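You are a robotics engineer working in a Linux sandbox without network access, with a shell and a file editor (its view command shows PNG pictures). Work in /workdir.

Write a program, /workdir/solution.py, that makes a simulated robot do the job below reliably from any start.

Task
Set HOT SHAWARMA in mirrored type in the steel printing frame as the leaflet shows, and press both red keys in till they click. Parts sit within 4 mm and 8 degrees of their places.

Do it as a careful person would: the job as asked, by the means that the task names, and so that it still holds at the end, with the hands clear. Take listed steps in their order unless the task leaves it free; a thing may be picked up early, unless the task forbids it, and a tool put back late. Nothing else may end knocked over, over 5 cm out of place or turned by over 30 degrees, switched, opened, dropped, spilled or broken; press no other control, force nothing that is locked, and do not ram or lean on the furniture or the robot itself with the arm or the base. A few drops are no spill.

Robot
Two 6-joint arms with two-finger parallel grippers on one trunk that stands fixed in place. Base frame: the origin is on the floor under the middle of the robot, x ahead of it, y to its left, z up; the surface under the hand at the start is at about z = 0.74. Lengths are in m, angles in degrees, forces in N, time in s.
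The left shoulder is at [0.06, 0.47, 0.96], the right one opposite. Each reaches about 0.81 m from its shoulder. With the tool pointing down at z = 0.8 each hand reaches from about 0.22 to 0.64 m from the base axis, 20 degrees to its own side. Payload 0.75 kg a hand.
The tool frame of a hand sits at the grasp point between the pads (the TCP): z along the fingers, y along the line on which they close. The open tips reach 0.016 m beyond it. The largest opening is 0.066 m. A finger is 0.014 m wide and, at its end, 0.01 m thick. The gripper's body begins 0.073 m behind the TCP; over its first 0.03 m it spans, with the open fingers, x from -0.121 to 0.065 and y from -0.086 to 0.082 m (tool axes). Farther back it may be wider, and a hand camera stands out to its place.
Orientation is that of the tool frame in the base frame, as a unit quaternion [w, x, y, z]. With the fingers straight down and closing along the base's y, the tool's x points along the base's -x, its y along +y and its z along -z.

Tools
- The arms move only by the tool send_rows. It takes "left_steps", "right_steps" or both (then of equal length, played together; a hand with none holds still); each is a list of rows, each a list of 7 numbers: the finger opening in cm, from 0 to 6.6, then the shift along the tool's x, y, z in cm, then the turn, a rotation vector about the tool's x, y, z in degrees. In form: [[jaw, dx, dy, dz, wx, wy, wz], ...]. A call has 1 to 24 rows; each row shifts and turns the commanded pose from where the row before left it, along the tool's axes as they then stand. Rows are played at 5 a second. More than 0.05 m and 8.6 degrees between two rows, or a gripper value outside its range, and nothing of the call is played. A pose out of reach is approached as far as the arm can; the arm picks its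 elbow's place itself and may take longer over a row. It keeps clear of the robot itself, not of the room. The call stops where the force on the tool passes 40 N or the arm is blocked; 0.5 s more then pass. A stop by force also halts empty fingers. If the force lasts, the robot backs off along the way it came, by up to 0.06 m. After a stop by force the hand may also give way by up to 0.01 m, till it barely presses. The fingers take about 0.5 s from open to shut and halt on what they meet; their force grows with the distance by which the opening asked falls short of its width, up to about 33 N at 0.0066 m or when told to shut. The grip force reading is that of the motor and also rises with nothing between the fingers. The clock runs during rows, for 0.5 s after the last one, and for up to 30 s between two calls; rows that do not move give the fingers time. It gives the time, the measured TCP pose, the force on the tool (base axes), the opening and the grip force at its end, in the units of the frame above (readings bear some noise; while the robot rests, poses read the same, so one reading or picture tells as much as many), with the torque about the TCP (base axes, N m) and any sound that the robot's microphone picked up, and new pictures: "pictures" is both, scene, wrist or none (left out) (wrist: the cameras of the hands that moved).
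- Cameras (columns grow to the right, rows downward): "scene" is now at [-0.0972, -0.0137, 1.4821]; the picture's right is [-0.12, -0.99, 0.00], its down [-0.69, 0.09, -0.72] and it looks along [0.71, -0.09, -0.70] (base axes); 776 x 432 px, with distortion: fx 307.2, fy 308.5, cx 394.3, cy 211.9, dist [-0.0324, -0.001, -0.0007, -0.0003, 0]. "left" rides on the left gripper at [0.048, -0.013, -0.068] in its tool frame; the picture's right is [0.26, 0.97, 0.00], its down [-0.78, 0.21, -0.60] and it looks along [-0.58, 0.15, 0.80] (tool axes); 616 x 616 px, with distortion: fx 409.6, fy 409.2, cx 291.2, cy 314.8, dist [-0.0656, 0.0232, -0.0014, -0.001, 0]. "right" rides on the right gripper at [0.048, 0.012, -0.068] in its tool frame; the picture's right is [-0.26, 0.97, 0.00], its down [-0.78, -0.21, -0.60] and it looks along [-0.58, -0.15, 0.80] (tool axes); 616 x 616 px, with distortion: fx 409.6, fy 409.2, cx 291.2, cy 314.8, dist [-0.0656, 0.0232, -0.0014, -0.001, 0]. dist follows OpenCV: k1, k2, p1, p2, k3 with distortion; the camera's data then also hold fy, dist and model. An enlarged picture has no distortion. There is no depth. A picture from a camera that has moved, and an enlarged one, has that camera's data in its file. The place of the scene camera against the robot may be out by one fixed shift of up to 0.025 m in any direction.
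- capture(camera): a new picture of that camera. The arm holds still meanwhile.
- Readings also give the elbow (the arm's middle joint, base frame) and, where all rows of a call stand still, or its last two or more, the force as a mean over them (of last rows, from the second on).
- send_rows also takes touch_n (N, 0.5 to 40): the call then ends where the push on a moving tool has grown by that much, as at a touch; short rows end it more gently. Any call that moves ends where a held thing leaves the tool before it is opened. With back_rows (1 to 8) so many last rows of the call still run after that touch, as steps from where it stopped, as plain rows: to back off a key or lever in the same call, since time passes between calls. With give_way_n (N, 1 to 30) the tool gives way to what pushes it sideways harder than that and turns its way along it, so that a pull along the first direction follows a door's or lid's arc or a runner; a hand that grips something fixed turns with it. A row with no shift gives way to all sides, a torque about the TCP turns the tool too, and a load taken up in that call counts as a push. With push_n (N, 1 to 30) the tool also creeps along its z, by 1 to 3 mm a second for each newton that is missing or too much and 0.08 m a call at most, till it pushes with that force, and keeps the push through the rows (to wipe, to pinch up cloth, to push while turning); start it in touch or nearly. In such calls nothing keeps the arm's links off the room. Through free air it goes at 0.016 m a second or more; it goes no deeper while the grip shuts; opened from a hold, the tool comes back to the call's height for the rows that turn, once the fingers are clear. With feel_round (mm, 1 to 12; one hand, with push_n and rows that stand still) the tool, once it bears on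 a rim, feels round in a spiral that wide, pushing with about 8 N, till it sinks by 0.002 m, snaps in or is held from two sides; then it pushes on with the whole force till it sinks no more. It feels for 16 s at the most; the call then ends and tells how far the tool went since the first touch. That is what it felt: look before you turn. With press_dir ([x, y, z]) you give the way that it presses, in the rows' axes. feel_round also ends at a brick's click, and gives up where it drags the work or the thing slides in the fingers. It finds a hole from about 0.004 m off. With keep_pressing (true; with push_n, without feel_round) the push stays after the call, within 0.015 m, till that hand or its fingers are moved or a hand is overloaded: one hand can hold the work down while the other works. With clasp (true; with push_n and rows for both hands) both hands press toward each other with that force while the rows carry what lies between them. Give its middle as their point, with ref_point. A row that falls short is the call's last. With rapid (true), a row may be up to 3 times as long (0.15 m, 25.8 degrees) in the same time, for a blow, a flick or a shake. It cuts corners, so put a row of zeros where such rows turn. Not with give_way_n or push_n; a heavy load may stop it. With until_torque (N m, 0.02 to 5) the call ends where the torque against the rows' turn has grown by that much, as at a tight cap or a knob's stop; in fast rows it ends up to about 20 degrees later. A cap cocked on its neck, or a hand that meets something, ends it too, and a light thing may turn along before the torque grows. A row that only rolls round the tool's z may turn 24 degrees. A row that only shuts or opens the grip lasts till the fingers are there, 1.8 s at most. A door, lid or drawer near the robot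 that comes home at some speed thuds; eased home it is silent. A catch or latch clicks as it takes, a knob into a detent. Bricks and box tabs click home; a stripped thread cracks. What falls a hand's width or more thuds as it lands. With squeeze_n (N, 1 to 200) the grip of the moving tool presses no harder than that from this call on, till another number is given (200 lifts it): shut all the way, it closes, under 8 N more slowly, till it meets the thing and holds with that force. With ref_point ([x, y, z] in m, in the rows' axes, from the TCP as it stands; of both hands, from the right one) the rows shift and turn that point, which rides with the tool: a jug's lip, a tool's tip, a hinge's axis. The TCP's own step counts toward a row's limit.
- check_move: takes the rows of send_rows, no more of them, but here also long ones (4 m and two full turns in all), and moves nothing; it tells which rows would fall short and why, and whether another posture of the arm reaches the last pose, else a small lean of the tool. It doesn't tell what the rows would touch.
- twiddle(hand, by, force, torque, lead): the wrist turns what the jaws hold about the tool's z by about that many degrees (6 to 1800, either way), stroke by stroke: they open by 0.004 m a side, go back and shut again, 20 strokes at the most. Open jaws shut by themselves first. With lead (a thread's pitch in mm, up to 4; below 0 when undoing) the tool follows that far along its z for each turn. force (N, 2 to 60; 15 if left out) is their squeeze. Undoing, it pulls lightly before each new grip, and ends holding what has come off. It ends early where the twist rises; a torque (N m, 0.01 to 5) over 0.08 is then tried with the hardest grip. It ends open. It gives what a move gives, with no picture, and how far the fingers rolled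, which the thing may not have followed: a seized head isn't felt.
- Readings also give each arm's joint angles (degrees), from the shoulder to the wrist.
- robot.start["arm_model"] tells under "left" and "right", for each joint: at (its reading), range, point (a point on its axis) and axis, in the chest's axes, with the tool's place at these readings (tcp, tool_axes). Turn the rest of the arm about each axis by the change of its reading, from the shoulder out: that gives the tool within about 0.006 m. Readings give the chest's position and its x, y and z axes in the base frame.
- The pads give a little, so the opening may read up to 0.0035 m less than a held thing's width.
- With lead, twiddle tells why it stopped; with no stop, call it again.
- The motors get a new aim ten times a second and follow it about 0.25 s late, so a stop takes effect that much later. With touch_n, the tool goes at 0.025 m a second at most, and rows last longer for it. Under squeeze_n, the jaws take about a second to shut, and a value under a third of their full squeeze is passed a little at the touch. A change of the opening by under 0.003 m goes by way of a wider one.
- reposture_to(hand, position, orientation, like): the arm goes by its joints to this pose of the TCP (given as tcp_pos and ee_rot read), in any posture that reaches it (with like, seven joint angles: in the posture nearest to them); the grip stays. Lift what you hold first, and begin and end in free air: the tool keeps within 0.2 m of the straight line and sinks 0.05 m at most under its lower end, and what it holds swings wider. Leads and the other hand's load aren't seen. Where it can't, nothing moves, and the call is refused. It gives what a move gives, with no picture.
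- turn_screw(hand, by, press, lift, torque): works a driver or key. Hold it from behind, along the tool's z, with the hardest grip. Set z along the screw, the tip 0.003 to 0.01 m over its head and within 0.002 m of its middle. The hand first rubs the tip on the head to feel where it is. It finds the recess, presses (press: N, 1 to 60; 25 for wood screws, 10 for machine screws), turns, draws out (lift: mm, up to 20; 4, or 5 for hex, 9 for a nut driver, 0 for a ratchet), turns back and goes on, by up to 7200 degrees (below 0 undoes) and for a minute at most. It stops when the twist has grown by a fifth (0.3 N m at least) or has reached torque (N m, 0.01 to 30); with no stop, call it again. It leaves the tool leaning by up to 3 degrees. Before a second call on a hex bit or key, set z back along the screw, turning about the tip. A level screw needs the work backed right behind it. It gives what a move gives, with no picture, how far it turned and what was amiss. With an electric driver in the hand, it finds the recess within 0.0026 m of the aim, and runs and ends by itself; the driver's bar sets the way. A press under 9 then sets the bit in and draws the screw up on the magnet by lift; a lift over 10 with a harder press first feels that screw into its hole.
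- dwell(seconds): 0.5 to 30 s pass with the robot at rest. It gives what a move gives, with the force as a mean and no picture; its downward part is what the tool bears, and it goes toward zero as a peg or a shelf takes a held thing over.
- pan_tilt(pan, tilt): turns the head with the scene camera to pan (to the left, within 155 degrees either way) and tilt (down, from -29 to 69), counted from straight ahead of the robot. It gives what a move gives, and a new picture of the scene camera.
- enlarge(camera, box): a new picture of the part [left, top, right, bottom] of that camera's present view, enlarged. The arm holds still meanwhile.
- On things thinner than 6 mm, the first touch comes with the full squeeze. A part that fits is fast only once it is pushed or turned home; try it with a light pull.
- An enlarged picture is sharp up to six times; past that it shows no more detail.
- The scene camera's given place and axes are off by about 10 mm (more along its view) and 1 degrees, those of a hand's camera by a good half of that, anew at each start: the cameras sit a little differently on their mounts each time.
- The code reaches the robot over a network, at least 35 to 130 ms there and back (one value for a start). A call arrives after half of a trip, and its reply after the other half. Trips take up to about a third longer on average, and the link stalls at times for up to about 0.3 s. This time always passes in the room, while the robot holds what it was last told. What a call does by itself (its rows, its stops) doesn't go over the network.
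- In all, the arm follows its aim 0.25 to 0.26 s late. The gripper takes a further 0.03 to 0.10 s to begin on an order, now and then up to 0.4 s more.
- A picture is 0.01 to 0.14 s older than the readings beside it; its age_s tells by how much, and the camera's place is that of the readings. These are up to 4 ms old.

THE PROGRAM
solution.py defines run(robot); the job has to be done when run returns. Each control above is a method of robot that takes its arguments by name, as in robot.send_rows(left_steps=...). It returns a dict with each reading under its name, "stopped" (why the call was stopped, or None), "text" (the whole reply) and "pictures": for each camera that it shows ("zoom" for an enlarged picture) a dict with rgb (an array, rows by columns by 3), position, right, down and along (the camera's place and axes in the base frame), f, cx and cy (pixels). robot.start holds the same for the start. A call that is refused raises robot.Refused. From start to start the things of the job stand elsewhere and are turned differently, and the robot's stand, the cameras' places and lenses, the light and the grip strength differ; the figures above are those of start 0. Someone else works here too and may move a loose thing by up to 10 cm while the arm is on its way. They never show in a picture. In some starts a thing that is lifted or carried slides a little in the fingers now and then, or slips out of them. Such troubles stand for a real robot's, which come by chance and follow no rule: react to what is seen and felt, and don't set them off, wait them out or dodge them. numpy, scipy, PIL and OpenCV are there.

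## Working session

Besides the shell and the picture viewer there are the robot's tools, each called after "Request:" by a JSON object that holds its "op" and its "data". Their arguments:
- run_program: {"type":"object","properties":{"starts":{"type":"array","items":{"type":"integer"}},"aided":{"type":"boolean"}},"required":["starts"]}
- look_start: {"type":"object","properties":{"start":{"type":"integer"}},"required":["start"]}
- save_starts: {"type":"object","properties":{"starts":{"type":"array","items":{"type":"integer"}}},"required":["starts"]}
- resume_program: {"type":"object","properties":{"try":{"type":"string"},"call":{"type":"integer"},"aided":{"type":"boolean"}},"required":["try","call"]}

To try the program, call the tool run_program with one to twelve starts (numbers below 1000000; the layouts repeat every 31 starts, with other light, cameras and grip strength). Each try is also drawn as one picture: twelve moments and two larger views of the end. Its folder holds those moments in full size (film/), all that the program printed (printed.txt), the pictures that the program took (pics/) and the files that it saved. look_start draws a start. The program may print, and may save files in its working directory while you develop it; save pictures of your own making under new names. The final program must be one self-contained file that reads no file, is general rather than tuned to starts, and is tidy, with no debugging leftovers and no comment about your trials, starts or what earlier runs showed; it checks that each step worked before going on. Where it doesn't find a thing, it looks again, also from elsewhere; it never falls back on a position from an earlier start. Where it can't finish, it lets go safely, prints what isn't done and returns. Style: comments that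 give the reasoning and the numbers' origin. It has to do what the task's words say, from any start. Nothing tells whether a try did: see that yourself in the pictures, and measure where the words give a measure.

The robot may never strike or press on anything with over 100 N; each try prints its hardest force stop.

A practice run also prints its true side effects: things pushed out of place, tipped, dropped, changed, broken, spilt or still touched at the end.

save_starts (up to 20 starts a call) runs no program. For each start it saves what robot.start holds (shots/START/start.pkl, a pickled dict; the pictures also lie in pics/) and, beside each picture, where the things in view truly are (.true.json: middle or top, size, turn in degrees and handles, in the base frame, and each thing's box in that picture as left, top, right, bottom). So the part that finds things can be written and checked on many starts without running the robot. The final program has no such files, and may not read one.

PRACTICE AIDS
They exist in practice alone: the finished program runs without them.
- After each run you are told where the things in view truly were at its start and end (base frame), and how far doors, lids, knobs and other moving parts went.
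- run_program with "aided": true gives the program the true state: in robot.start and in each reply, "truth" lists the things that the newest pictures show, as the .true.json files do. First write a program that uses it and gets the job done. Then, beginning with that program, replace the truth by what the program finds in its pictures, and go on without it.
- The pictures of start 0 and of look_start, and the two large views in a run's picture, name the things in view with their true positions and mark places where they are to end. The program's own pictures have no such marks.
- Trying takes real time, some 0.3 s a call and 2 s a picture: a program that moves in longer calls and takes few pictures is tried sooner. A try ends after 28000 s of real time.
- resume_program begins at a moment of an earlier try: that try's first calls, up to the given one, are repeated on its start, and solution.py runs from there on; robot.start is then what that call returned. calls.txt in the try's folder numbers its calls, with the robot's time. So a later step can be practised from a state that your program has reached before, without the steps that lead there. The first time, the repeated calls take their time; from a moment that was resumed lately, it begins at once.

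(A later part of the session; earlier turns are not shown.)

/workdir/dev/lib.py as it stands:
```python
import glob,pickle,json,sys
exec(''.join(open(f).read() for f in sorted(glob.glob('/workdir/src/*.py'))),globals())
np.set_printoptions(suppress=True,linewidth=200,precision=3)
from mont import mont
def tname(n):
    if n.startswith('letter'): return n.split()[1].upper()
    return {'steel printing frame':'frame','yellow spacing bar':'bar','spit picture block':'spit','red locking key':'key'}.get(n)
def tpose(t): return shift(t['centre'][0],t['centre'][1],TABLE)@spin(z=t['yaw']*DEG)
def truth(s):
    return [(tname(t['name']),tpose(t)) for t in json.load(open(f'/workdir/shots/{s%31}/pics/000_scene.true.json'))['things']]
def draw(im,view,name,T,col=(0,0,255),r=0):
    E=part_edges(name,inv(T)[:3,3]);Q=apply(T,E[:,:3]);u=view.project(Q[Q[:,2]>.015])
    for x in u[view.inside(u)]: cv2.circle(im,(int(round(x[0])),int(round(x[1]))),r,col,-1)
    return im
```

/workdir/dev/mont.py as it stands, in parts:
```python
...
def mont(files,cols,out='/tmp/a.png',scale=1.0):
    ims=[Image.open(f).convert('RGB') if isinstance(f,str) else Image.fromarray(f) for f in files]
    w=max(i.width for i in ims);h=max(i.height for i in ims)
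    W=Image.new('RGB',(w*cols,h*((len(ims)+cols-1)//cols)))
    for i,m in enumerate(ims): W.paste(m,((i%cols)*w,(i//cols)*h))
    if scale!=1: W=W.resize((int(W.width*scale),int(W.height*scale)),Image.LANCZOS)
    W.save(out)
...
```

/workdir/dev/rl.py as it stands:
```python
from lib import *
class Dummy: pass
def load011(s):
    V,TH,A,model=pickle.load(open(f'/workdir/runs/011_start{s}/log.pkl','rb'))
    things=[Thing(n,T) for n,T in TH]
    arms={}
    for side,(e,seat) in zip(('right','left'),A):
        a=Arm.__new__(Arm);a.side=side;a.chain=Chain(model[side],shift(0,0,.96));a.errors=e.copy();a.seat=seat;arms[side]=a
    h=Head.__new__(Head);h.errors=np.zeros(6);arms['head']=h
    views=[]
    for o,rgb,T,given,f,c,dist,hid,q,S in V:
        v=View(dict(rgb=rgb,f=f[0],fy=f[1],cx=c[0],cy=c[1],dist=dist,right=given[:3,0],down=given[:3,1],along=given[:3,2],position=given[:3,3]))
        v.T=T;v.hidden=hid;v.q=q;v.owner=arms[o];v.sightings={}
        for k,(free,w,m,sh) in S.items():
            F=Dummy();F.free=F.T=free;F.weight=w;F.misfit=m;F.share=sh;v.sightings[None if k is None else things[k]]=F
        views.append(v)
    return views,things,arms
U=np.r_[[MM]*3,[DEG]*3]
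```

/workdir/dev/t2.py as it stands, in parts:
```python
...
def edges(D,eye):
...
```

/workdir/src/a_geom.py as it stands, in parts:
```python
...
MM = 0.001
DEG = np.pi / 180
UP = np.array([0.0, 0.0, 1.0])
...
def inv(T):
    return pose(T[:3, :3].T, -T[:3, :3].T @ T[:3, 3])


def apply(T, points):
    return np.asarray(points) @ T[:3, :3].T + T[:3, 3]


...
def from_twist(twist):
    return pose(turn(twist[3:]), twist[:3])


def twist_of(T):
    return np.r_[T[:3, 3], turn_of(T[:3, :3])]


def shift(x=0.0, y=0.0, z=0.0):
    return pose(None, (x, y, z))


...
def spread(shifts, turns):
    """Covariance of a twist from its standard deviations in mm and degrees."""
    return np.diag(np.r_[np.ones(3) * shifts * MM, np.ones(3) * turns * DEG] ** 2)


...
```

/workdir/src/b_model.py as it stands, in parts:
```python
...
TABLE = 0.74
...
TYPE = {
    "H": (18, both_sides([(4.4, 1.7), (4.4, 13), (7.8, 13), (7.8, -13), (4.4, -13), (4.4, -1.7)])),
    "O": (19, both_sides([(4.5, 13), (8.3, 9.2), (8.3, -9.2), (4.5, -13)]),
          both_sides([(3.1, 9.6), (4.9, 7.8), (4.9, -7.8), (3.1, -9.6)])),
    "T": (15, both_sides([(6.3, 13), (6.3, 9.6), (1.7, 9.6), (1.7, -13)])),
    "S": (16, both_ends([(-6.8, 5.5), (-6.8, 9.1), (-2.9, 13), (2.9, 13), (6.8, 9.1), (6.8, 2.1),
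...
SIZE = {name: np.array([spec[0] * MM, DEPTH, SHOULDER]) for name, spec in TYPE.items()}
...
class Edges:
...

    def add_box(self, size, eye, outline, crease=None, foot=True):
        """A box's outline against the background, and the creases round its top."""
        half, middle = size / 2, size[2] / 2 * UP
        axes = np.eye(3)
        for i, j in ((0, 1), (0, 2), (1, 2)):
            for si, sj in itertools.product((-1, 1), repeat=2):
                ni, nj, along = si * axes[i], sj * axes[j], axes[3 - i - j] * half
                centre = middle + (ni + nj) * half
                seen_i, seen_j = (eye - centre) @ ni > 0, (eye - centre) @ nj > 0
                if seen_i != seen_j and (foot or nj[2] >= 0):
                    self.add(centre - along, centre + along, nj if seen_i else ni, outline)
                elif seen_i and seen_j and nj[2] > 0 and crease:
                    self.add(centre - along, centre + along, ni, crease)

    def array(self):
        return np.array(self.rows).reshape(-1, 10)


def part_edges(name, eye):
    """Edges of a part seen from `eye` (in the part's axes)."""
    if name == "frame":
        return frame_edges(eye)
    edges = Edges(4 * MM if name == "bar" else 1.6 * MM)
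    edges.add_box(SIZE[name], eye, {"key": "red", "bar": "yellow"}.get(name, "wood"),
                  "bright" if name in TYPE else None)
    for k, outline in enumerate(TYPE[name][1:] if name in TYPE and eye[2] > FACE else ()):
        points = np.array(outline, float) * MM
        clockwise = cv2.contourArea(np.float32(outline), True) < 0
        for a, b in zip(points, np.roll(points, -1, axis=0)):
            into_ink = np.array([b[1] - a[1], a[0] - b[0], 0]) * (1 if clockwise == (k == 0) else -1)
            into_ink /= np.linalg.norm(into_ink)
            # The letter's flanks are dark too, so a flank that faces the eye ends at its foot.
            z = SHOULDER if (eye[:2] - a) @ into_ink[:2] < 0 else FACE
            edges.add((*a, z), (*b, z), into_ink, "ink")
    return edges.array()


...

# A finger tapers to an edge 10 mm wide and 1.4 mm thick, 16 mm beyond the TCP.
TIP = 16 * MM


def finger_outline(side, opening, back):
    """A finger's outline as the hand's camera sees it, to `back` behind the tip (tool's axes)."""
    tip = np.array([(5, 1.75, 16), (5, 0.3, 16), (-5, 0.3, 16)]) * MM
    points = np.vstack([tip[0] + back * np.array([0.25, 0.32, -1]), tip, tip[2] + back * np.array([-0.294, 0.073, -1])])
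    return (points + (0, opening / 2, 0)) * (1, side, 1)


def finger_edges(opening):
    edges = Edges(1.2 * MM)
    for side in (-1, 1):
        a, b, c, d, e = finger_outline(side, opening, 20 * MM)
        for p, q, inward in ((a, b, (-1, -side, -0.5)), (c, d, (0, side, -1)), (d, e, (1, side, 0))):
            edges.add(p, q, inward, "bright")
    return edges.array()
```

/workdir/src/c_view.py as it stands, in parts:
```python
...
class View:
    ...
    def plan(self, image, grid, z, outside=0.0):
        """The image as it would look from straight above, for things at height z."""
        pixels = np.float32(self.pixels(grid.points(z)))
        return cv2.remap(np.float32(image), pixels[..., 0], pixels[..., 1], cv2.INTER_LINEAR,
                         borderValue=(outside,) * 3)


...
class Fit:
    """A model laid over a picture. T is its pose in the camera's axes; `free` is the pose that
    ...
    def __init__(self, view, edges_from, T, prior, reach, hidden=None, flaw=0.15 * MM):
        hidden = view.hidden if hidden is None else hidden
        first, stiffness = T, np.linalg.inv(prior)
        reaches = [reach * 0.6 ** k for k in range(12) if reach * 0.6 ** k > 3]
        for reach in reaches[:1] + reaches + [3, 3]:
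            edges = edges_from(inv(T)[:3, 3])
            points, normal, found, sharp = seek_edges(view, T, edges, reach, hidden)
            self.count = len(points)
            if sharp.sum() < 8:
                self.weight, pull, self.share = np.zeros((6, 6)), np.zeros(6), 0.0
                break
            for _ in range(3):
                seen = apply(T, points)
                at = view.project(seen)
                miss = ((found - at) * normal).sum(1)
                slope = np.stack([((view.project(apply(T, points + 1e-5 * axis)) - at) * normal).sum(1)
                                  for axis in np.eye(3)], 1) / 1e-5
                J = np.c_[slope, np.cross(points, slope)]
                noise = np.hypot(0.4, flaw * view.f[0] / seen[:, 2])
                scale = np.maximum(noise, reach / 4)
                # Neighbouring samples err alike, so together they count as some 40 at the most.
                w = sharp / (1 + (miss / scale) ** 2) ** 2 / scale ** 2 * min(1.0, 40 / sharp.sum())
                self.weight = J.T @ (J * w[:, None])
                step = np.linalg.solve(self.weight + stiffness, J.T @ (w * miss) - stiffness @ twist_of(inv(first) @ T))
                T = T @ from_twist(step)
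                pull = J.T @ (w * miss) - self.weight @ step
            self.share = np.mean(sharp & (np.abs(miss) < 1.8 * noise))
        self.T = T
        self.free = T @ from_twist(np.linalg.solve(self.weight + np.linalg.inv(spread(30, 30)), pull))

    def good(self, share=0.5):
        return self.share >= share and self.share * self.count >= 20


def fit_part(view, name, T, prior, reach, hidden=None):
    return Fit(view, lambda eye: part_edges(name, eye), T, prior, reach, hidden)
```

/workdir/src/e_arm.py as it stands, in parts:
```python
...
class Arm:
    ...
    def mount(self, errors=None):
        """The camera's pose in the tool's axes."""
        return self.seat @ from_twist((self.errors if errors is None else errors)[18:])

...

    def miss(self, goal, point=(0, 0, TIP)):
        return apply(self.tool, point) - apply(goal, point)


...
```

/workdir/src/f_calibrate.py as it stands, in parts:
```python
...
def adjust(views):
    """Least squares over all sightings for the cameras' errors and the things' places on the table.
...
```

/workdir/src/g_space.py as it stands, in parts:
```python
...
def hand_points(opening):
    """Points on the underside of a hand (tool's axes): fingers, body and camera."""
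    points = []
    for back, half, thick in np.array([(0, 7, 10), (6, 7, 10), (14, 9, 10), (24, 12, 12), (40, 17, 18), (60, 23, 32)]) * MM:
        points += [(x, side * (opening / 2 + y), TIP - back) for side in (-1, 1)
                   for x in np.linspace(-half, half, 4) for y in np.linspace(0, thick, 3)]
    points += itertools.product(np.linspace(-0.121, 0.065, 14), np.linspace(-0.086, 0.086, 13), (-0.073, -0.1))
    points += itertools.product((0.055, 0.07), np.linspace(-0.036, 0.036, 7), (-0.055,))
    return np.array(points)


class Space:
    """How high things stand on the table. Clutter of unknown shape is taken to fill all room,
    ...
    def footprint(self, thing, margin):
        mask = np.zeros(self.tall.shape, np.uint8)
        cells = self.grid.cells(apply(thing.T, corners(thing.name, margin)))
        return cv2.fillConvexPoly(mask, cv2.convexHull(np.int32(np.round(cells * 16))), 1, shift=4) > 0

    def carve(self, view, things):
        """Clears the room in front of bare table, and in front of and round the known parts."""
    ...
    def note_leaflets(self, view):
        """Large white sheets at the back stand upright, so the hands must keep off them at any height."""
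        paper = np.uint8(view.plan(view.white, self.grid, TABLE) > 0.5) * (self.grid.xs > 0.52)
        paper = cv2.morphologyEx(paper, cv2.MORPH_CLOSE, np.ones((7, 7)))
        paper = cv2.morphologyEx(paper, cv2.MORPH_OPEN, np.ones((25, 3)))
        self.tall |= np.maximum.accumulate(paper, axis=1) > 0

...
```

```bash
cd /workdir && python3 - <<'EOF'
import re
p='src/b_model.py';s=open(p).read()
s=s.replace('''    edges.add_box(SIZE[name], eye, {"key": "red", "bar": "yellow"}.get(name, "wood"),
                  "bright" if name in TYPE else None)
''','''    if name in TYPE:
        edges.add_box(SIZE[name], eye, "wood", "bright")
    else:
        edges.add_box(SIZE[name], eye, "red" if name == "key" else "yellow", bevel=0.45 * MM)
''')
s=s.replace('''    def add_box(self, size, eye, outline, crease=None, foot=True):
        """A box's outline against the background, and the creases round its top."""
        half, middle = size / 2, size[2] / 2 * UP
''','''    def add_box(self, size, eye, outline, crease=None, bevel=0.0):
        """A box's outline against the background, and the creases round its top.
        Rounded edges show inside the sharp ones, by `bevel` on the slant."""
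        half, middle = size / 2 - bevel / 2, size[2] / 2 * UP
''')
s=s.replace("if seen_i != seen_j and (foot or nj[2] >= 0):","if seen_i != seen_j:")
s=s.replace('''

# A finger tapers to an edge 10 mm wide and 1.4 mm thick, 16 mm beyond the TCP.
TIP = 16 * MM
''','''
# A finger tapers to an edge 10 mm wide and 1.4 mm thick, 16 mm beyond the TCP
# and a little towards the camera's side.
TIP = np.array([3.9, 0, 16]) * MM
''')
s=s.replace('''    tip = np.array([(5, 1.75, 16), (5, 0.3, 16), (-5, 0.3, 16)]) * MM
    points = np.vstack([tip[0] + back * np.array([0.25, 0.32, -1]), tip, tip[2] + back * np.array([-0.294, 0.073, -1])])''',
'''    tip = TIP + np.array([(5, 1.2, 0), (5, -0.25, 0), (-5, -0.25, 0)]) * MM
    points = np.vstack([tip[0] + back * np.array([0.24, 0.32, -1]), tip, tip[2] + back * np.array([-0.3, 0.073, -1])])''')
open(p,'w').write(s)
p='src/e_arm.py';s=open(p).read()
s=s.replace("def miss(self, goal, point=(0, 0, TIP)):","def miss(self, goal, point=TIP):")
open(p,'w').write(s)
p='src/g_space.py';s=open(p).read()
s=s.replace("(x, side * (opening / 2 + y), TIP - back) for side","TIP + (x, side * (opening / 2 + y), -back) for side")
open(p,'w').write(s)
p='src/c_view.py';s=open(p).read()
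s=s.replace('''        self.free = T @ from_twist(np.linalg.solve(self.weight + np.linalg.inv(spread(30, 30)), pull))
''','''        self.free = T @ from_twist(np.linalg.solve(self.weight + np.linalg.inv(spread(30, 30)), pull))
        # However many edges agree, model and lens leave a doubt, most of all in the distance.
        ray = np.r_[inv(T)[:3, 3], 0, 0, 0]
        floor = spread(0.1, 0.12) + np.outer(ray, ray) * 0.005 ** 2
        self.weight = self.weight @ np.linalg.inv(np.eye(6) + floor @ self.weight)
''')
open(p,'w').write(s)
EOF
cd dev && cat > t24.py <<'EOF'
from rl import *
import collections,time
R=collections.defaultdict(list);FM=[]
for s in (0,5,12):
    views,things,arms=load011(s)
    for v in views:
        old=v.sightings;v.sightings={}
        for t,f in old.items():
            if t: v.sightings[t]=fit_part(v,t.name,f.free,spread(3,3),4)
        if None in old and old[None].share>.88:
            i=[u for u in views if u.owner is v.owner].index(v)
            w=(66,66,30,66,45,66,66,30)[i]*MM-.0002
            E=finger_edges(w);v.sightings[None]=Fit(v,lambda e:E,old[None].free@shift(-3.9*MM),spread(3,2),6,0*v.hidden)
        v.all=dict(v.sightings)
        v.sightings.pop(None,None)
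    adjust(views);adjust(views)
    print('==',s)
    for a in ('right','left'): print((arms[a].errors/Arm.DOUBT).round(1))
    for i,v in enumerate(views):
        print(i,getattr(v.owner,'side','head'),' '.join('%s:%.0f'%(t.name if t else 'fing',f.misfit) for t,f in v.sightings.items()),end=' || ')
        if None in v.all:
            FM.append(twist_of(v.owner.mount()@v.all[None].free)/U);print(FM[-1].round(1),end='')
        print()
        if len(v.sightings)>=3:
            for t,f in v.all.items():
                if t:
                    P=v.T@f.free;o=v.T[:3,3];c=apply(P,SIZE[t.name][2]/2*UP)
                    R[t.name if t.name not in TYPE else 'type',getattr(v.owner,'side','head')!='head'].append((TABLE+SIZE[t.name][2]/2-o[2])/(c[2]-o[2]))
for k,v in R.items(): print(k,len(v),np.percentile(v,(10,50,90)))
print(np.mean(FM,0),np.std(FM,0))
EOF
python3 t24.py
```

```text
== 0
[-0.3 -0.6 -0.2 -0.1  0.8 -0.5  0.   0.2 -0.  -0.1  0.6 -0.   0.1 -0.3  0.6 -1.2  1.3 -0.1 -0.3 -0.3  1.3 -0.5 -0.3 -0.3]
[-0.4 -0.8  0.1  1.1 -0.4  0.7  0.  -0.2 -0.1  0.8 -0.7  0.  -0.1 -0.1  0.2  1.   2.4  0.1  0.1 -1.1 -0.3 -0.7  0.3  0. ]
0 head frame:30 key:9 A:1 key:10 N:1 bar:18 A:1 E:0 T:1 O:1 R:1 H:1 W:0 A:1 M:1 || 
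1 head frame:50 key:3 N:0 bar:39 T:1 O:1 spit:1 W:2 M:1 H:1 || 
2 head key:3 A:0 R:0 spit:1 M:0 || 
3 head A:0 key:3 N:0 E:0 T:0 O:1 S:1 spit:1 W:2 A:1 H:1 spit:1 || 
4 head key:3 A:0 spit:1 H:0 || 
5 right N:2 O:1 A:5 S:1 H:5 W:1 spit:5 || [ 0.1  0.5  2.3 -0.1  0.5 -0.2]
6 right O:0 N:2 W:1 spit:2 S:1 E:1 A:3 H:1 || [ 0.1  0.5  2.4 -0.   0.5 -0.2]
7 right S:1 || 
8 right T:2 A:1 E:1 H:9 N:2 S:4 spit:3 || [ 0.1  0.5  2.4 -0.   0.5 -0.2]
9 right frame:101 || [ 0.3  0.6  2.   0.1  0.1 -0.3]
10 right T:6 frame:2 bar:16 H:1 || [ 0.1  0.5  2.4 -0.   0.5 -0.2]
11 right R:1 key:5 || [ 0.1  0.6  2.3  0.1  0.5 -0.2]
12 right frame:17 || [ 0.6  0.8  1.5  0.6 -0.2 -0.1]
13 left M:1 spit:3 A:1 key:7 || [ 1.5 -0.5 -1.3 -0.6 -0.6 -0.4]
14 left spit:1 R:1 H:0 key:2 A:2 || [ 1.5 -0.5 -1.3 -0.5 -0.6 -0.4]
15 left H:1 A:2 || 
16 left A:0 R:1 M:5 || [ 1.5 -0.5 -1.3 -0.6 -0.5 -0.4]
17 left  || [ 1.8 -0.6 -1.7 -0.8 -1.2 -0.4]
18 left M:15 frame:41 key:6 A:4 || [ 1.5 -0.5 -1.3 -0.6 -0.5 -0.4]
19 left spit:3 A:0 H:1 key:2 O:6 W:4 || [ 1.5 -0.5 -1.3 -0.5 -0.6 -0.4]
20 left frame:10 || [ 2.2 -0.8 -2.2 -1.3 -1.5 -0.7]
== 5
[-0.4 -0.1  0.4  0.8 -0.2 -1.   0.  -0.  -1.1  0.5 -0.1 -0.  -0.1 -0.8  1.2 -1.3  0.6 -0.1  0.6 -0.1  0.3 -0.1 -0.  -0.3]
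[ 0.   0.4 -0.4 -0.3  0.2  0.3 -0.   0.  -0.9  0.1  0.3 -0.  -0.5 -0.3  1.1  0.2 -0.1 -0.  -0.8  1.1 -0.5  0.  -0.1 -0. ]
0 head frame:30 T:2 key:3 W:3 key:46 H:1 A:0 bar:10 N:6 H:3 S:1 A:2 spit:2 A:1 M:1 O:1 spit:1 || 
1 head frame:1365 key:3 W:4 H:1 A:1 bar:45 N:1 S:0 || 
2 head frame:122 T:1 key:3 key:10 N:1 spit:1 A:0 M:1 || 
3 head frame:29 key:4 A:1 bar:12 N:1 S:0 E:2 R:0 spit:1 || 
4 head frame:1 T:2 key:4 key:9 N:0 H:0 A:2 A:0 M:1 O:1 spit:1 || 
5 right A:5 N:20 E:4 frame:15 key:97 bar:16 R:4 || [-0.3  0.5 -1.6  0.4  0.4  0.2]
6 right A:1 N:2 E:4 R:1 bar:7 spit:4 || [-0.3  0.5 -1.6  0.3  0.4  0.2]
7 right E:15 spit:21 || [ 0.2  0.8 -2.4  1.1 -0.3  0.3]
8 right S:0 W:7 A:2 H:4 bar:69 || [-0.3  0.5 -1.6  0.3  0.4  0.2]
9 right T:1 frame:4 || [-0.   0.6 -2.   0.5 -0.   0.1]
10 right T:8 frame:5 key:28 bar:4 || [-0.3  0.5 -1.6  0.4  0.4  0.2]
11 right T:8 N:4 M:5 key:124 A:6 A:4 O:5 spit:15 || [-0.3  0.5 -1.6  0.4  0.4  0.2]
12 right T:3 frame:26 || [ 0.2  0.8 -2.4  1.3 -0.3  0.4]
13 left M:2 O:1 A:3 spit:38 key:112 H:6 || [ 0.4  0.   0.1 -0.2  0.7  0.2]
14 left M:0 H:8 O:0 key:5 A:2 || [ 0.4 -0.   0.1 -0.3  0.6  0.2]
15 left O:1 H:6 || 
16 left A:2 spit:2 M:2 || [ 0.4 -0.   0.1 -0.3  0.6  0.1]
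17 left T:1 frame:1 bar:12 || [ 0.7 -0.1 -0.5 -0.3  0.3  0.3]
18 left frame:1 || [ 0.4  0.   0.  -0.1  0.6  0.2]
19 left N:1 A:2 spit:2 A:3 E:4 || [ 0.4 -0.   0.1 -0.3  0.5  0.2]
20 left frame:3 bar:2 || 
== 12
[-0.2 -0.1  0.1  0.5 -0.1 -0.5  0.  -0.2 -0.1  0.   0.1 -0.   0.5 -0.1  0.3  0.3  0.4 -0.1 -1.3 -0.4  0.1  0.6  0.3  0.2]
[-0.4 -0.4  0.   0.3 -0.   1.2  0.   0.3 -0.4  0.1  0.9 -0.  -0.4  0.6  0.2  0.6 -0.2  0.1 -0.3 -1.2 -0.7  0.3  0.4  0.1]
0 head frame:31 N:1 T:0 A:0 spit:5 spit:1 key:3 W:1 S:1 O:1 A:1 H:1 key:6 E:1 R:0 A:0 H:3 M:1 bar:1 || 
1 head frame:49 N:2 S:0 bar:2 || 
2 head frame:88 N:0 spit:19 O:2 key:7 R:1 M:1 || 
3 head frame:8 N:1 T:0 spit:2 W:1 S:1 E:0 A:0 H:1 bar:1 || 
4 head frame:102 N:1 T:0 A:0 key:4 O:3 A:3 H:1 R:1 A:0 || 
5 right spit:3 E:2 N:5 A:2 H:1 T:1 W:2 || [ 0.5 -0.  -0.5 -0.4  0.   0. ]
6 right E:2 T:1 A:1 W:2 H:3 spit:4 bar:3 || [ 0.5  0.  -0.5 -0.3  0.1  0.1]
7 right H:7 W:2 A:1 || 
8 right S:1 spit:4 E:4 T:3 bar:4 || [ 0.5  0.  -0.5 -0.2  0.1  0.1]
9 right frame:3 || [ 0.8  0.1 -0.9 -0.1 -0.5  0.1]
10 right N:3 frame:4 bar:8 || [ 0.5  0.  -0.5 -0.2  0.1  0.1]
11 right T:2 N:4 E:2 A:3 A:0 A:1 || [ 0.5  0.1 -0.5 -0.1  0.1  0.2]
12 right frame:60 key:10 || [ 1.2  0.3 -1.5  0.5 -0.9  0.5]
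13 left O:1 A:0 H:1 A:1 key:1 R:3 || [ 0.3 -0.7  2.4 -0.5 -0.4 -0.8]
14 left A:1 R:4 A:1 H:2 O:1 || [ 0.3 -0.8  2.5 -0.6 -0.4 -0.8]
15 left H:4 A:1 A:1 || 
16 left O:12 M:1 spit:75 key:27 R:6 || [ 0.3 -0.7  2.4 -0.4 -0.4 -0.7]
17 left N:2 frame:15 || 
18 left frame:8 || [ 0.3 -0.7  2.5 -0.5 -0.5 -0.8]
19 left A:0 H:1 A:2 A:2 || [ 0.3 -0.8  2.3 -0.6 -0.4 -0.9]
20 left frame:24 bar:6 || 
('frame', False) 12 [0.978 0.986 0.994]
('key', False) 18 [0.979 0.984 0.989]
('type', False) 111 [0.994 1.001 1.005]
('bar', False) 8 [0.986 0.989 0.997]
('type', True) 128 [1.002 1.008 1.016]
('frame', True) 6 [0.992 0.994 0.998]
('bar', True) 9 [0.979 0.992 1.002]
('key', True) 11 [0.982 0.992 1.009]
[ 0.51   0.035 -0.07  -0.116 -0.04  -0.102] [0.606 0.51  1.673 0.499 0.523 0.366]
```

```bash
cd /workdir/dev && cat > t25.py <<'EOF'
from rl import *
views,things,arms=load011(5)
for v in views:
    old=v.sightings;v.sightings={}
    for t,f in old.items():
        if t and not (t.name=='frame' and v.owner is arms['head']): v.sightings[t]=fit_part(v,t.name,f.free,spread(3,3),4)
adjust(views);adjust(views)
ims=[]
for i in (5,11,13,1):
    v=views[i];im=v.rgb.copy()
    for t in things:
        draw(im,v,t.name,inv(v.T)@t.T,(0,255,255))
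    for t,f in v.sightings.items():
        print(i,t.name,round(f.misfit),(twist_of(inv(t.T)@v.T@f.T)/U).round(1))
    ims.append(im)
mont(ims,2)
EOF
python3 t25.py
```

```text
5 A 5 [-0.2 -1.4 -0.5  0.3  0.1  0.5]
5 N 20 [-1.8  0.6 -0.4 -0.8 -0.1 -0.4]
5 E 5 [-1.6  1.   0.3 -0.8 -0.1  0.2]
5 frame 15 [-0.7  0.2 -1.5  1.1 -0.8 -0.8]
5 key 99 [-0.2  2.4  0.5  2.1  2.4  1.8]
5 bar 16 [ 0.5  0.8 -1.9  5.2  0.6 -0.1]
5 R 4 [2.7 0.5 3.1 0.3 2.1 0.4]
11 T 8 [ 0.8 -1.4  0.5  0.9  0.2 -0. ]
11 N 4 [-1.2  0.5  0.  -0.6 -0.5  0.2]
11 M 5 [ 1.5  1.5  0.7 -0.4  0.7 -0.3]
11 key 123 [ 0.4 -0.4 -0.2  1.3  0.7  0.9]
11 A 6 [-0.9  2.5  1.6 -1.2 -0.7  0.3]
11 A 4 [ 2.3  5.1  2.4 -0.5  1.8  0.7]
11 O 5 [-3.3  0.2  1.5  0.5 -1.4 -0.8]
11 spit 14 [ 2.5 -0.7  1.5  0.1  1.5  0. ]
13 M 2 [ 0.9  1.2 -0.3  0.8 -0.1  0.2]
13 O 1 [-1.2 -0.2 -0.3  0.4  0.2  0.2]
13 A 2 [-1.   1.2  0.4 -0.6  0.1  0.2]
13 spit 42 [ 0.3  0.4 -0.4  0.8  0.2  0.2]
13 key 111 [-0.6  3.2  4.3  0.8 -1.1  0.8]
13 H 6 [ 2.6  5.8  6.9 -2.6  1.5  0. ]
1 key 3 [ -6.1 -10.3 -16.4   2.4  -1.5   0.2]
1 W 4 [-1.5  2.3  2.3 -0.4  0.4 -0.1]
1 H 1 [-1.   1.3 -0.5  0.4 -0.1 -0.1]
1 A 1 [ 0.5 -1.7 -1.3 -0.7 -0.2 -0.6]
1 bar 49 [-7.1  2.5 -8.7  1.6 -0.7 -0.1]
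1 N 1 [-1.3  0.2 -0.8 -0.1  0.3 -0.7]
1 S 0 [-2.5 -0.6 -3.2  0.   0.1 -0.1]
```

View /tmp/a.png

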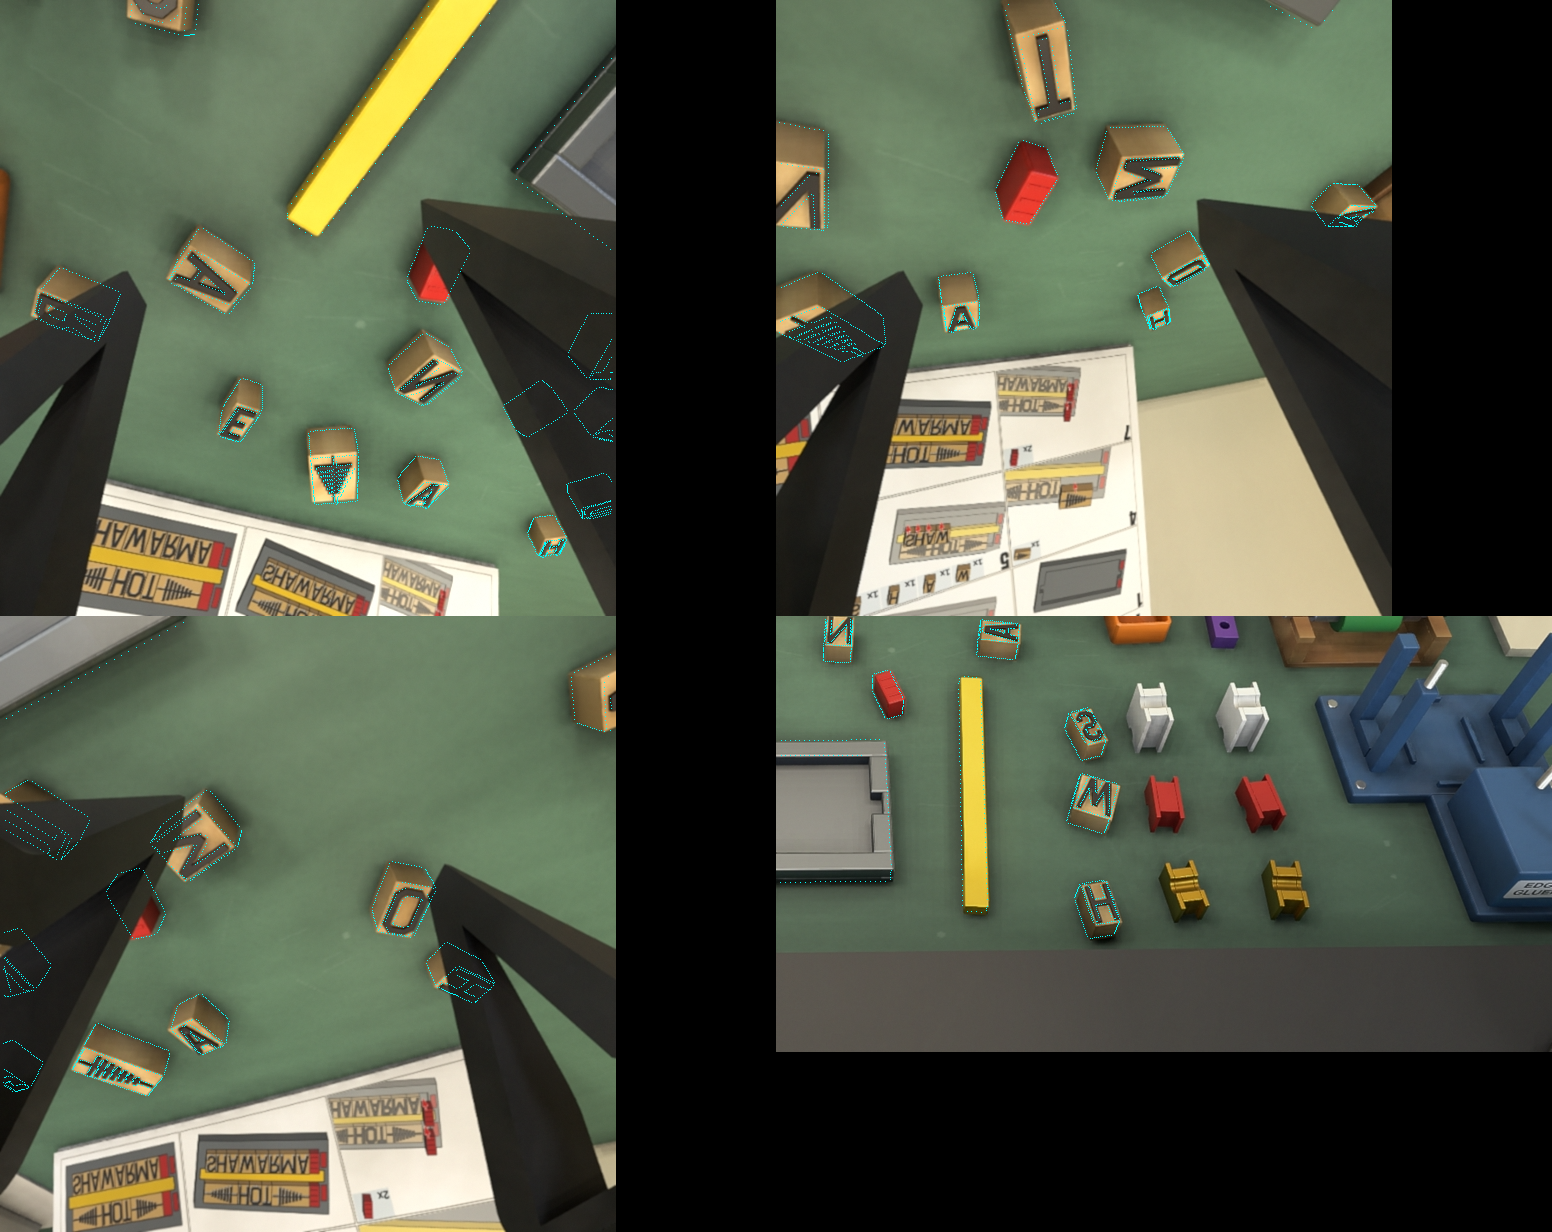

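```bash
cd /workdir/dev && cat > t26.py <<'EOF'
from rl import *
import time
ims=[]
for s in (0,5,12):
    views,things,arms=load011(s)
    if s==0:
        c=arms['right'].chain;print(c.range/DEG,c.rest/DEG,c.points,c.axes,c.tool,sep='\n')
    t=time.time()
    sp=Space()
    for v in views: sp.carve(v,things)
    sp.note_leaflets(views[0])
    top=np.float32(np.cumprod(sp.solid,0).sum(0)*6);top=cv2.morphologyEx(top,cv2.MORPH_OPEN,np.ones((3,3)))
    print(time.time()-t)
    im=cv2.applyColorMap(np.uint8(top*5),cv2.COLORMAP_JET)[...,::-1].copy();im[sp.tall]=255
    for t in things: im[sp.footprint(t,0)]=(0,0,0)
    pl=np.uint8(views[0].plan(views[0].rgb,sp.grid,TABLE))
    ims+= [cv2.resize(np.ascontiguousarray(x.transpose(1,0,2)[::-1,::-1]),None,fx=1.5,fy=1.5,interpolation=cv2.INTER_NEAREST) for x in (im,pl)]
mont(ims,2)
EOF
python3 t26.py
```

```text
[[-175.  175.]
 [-104.   70.]
 [   2.  178.]
 [-175.  175.]
 [-105.  126.]
 [-175.  175.]]
[51.64 15.07 79.94  0.03 86.27 51.36]
[[ 0.06  -0.47   0.912]
 [ 0.06  -0.47   0.96 ]
 [ 0.144 -0.364  1.234]
 [ 0.268 -0.207  1.217]
 [ 0.33  -0.129  1.208]
 [ 0.328 -0.131  1.103]]
[[ 0.     0.     1.   ]
 [-0.784  0.621  0.   ]
 [-0.784  0.621  0.   ]
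 [ 0.618  0.781 -0.087]
 [-0.784  0.621  0.001]
 [-0.014 -0.017 -1.   ]]
[[-1.    -0.004 -0.014  0.327]
 [-0.004  1.    -0.017 -0.133]
 [ 0.014 -0.017 -1.     1.008]
 [ 0.     0.     0.     1.   ]]
4.501704931259155
3.8398590087890625
3.8747599124908447
```

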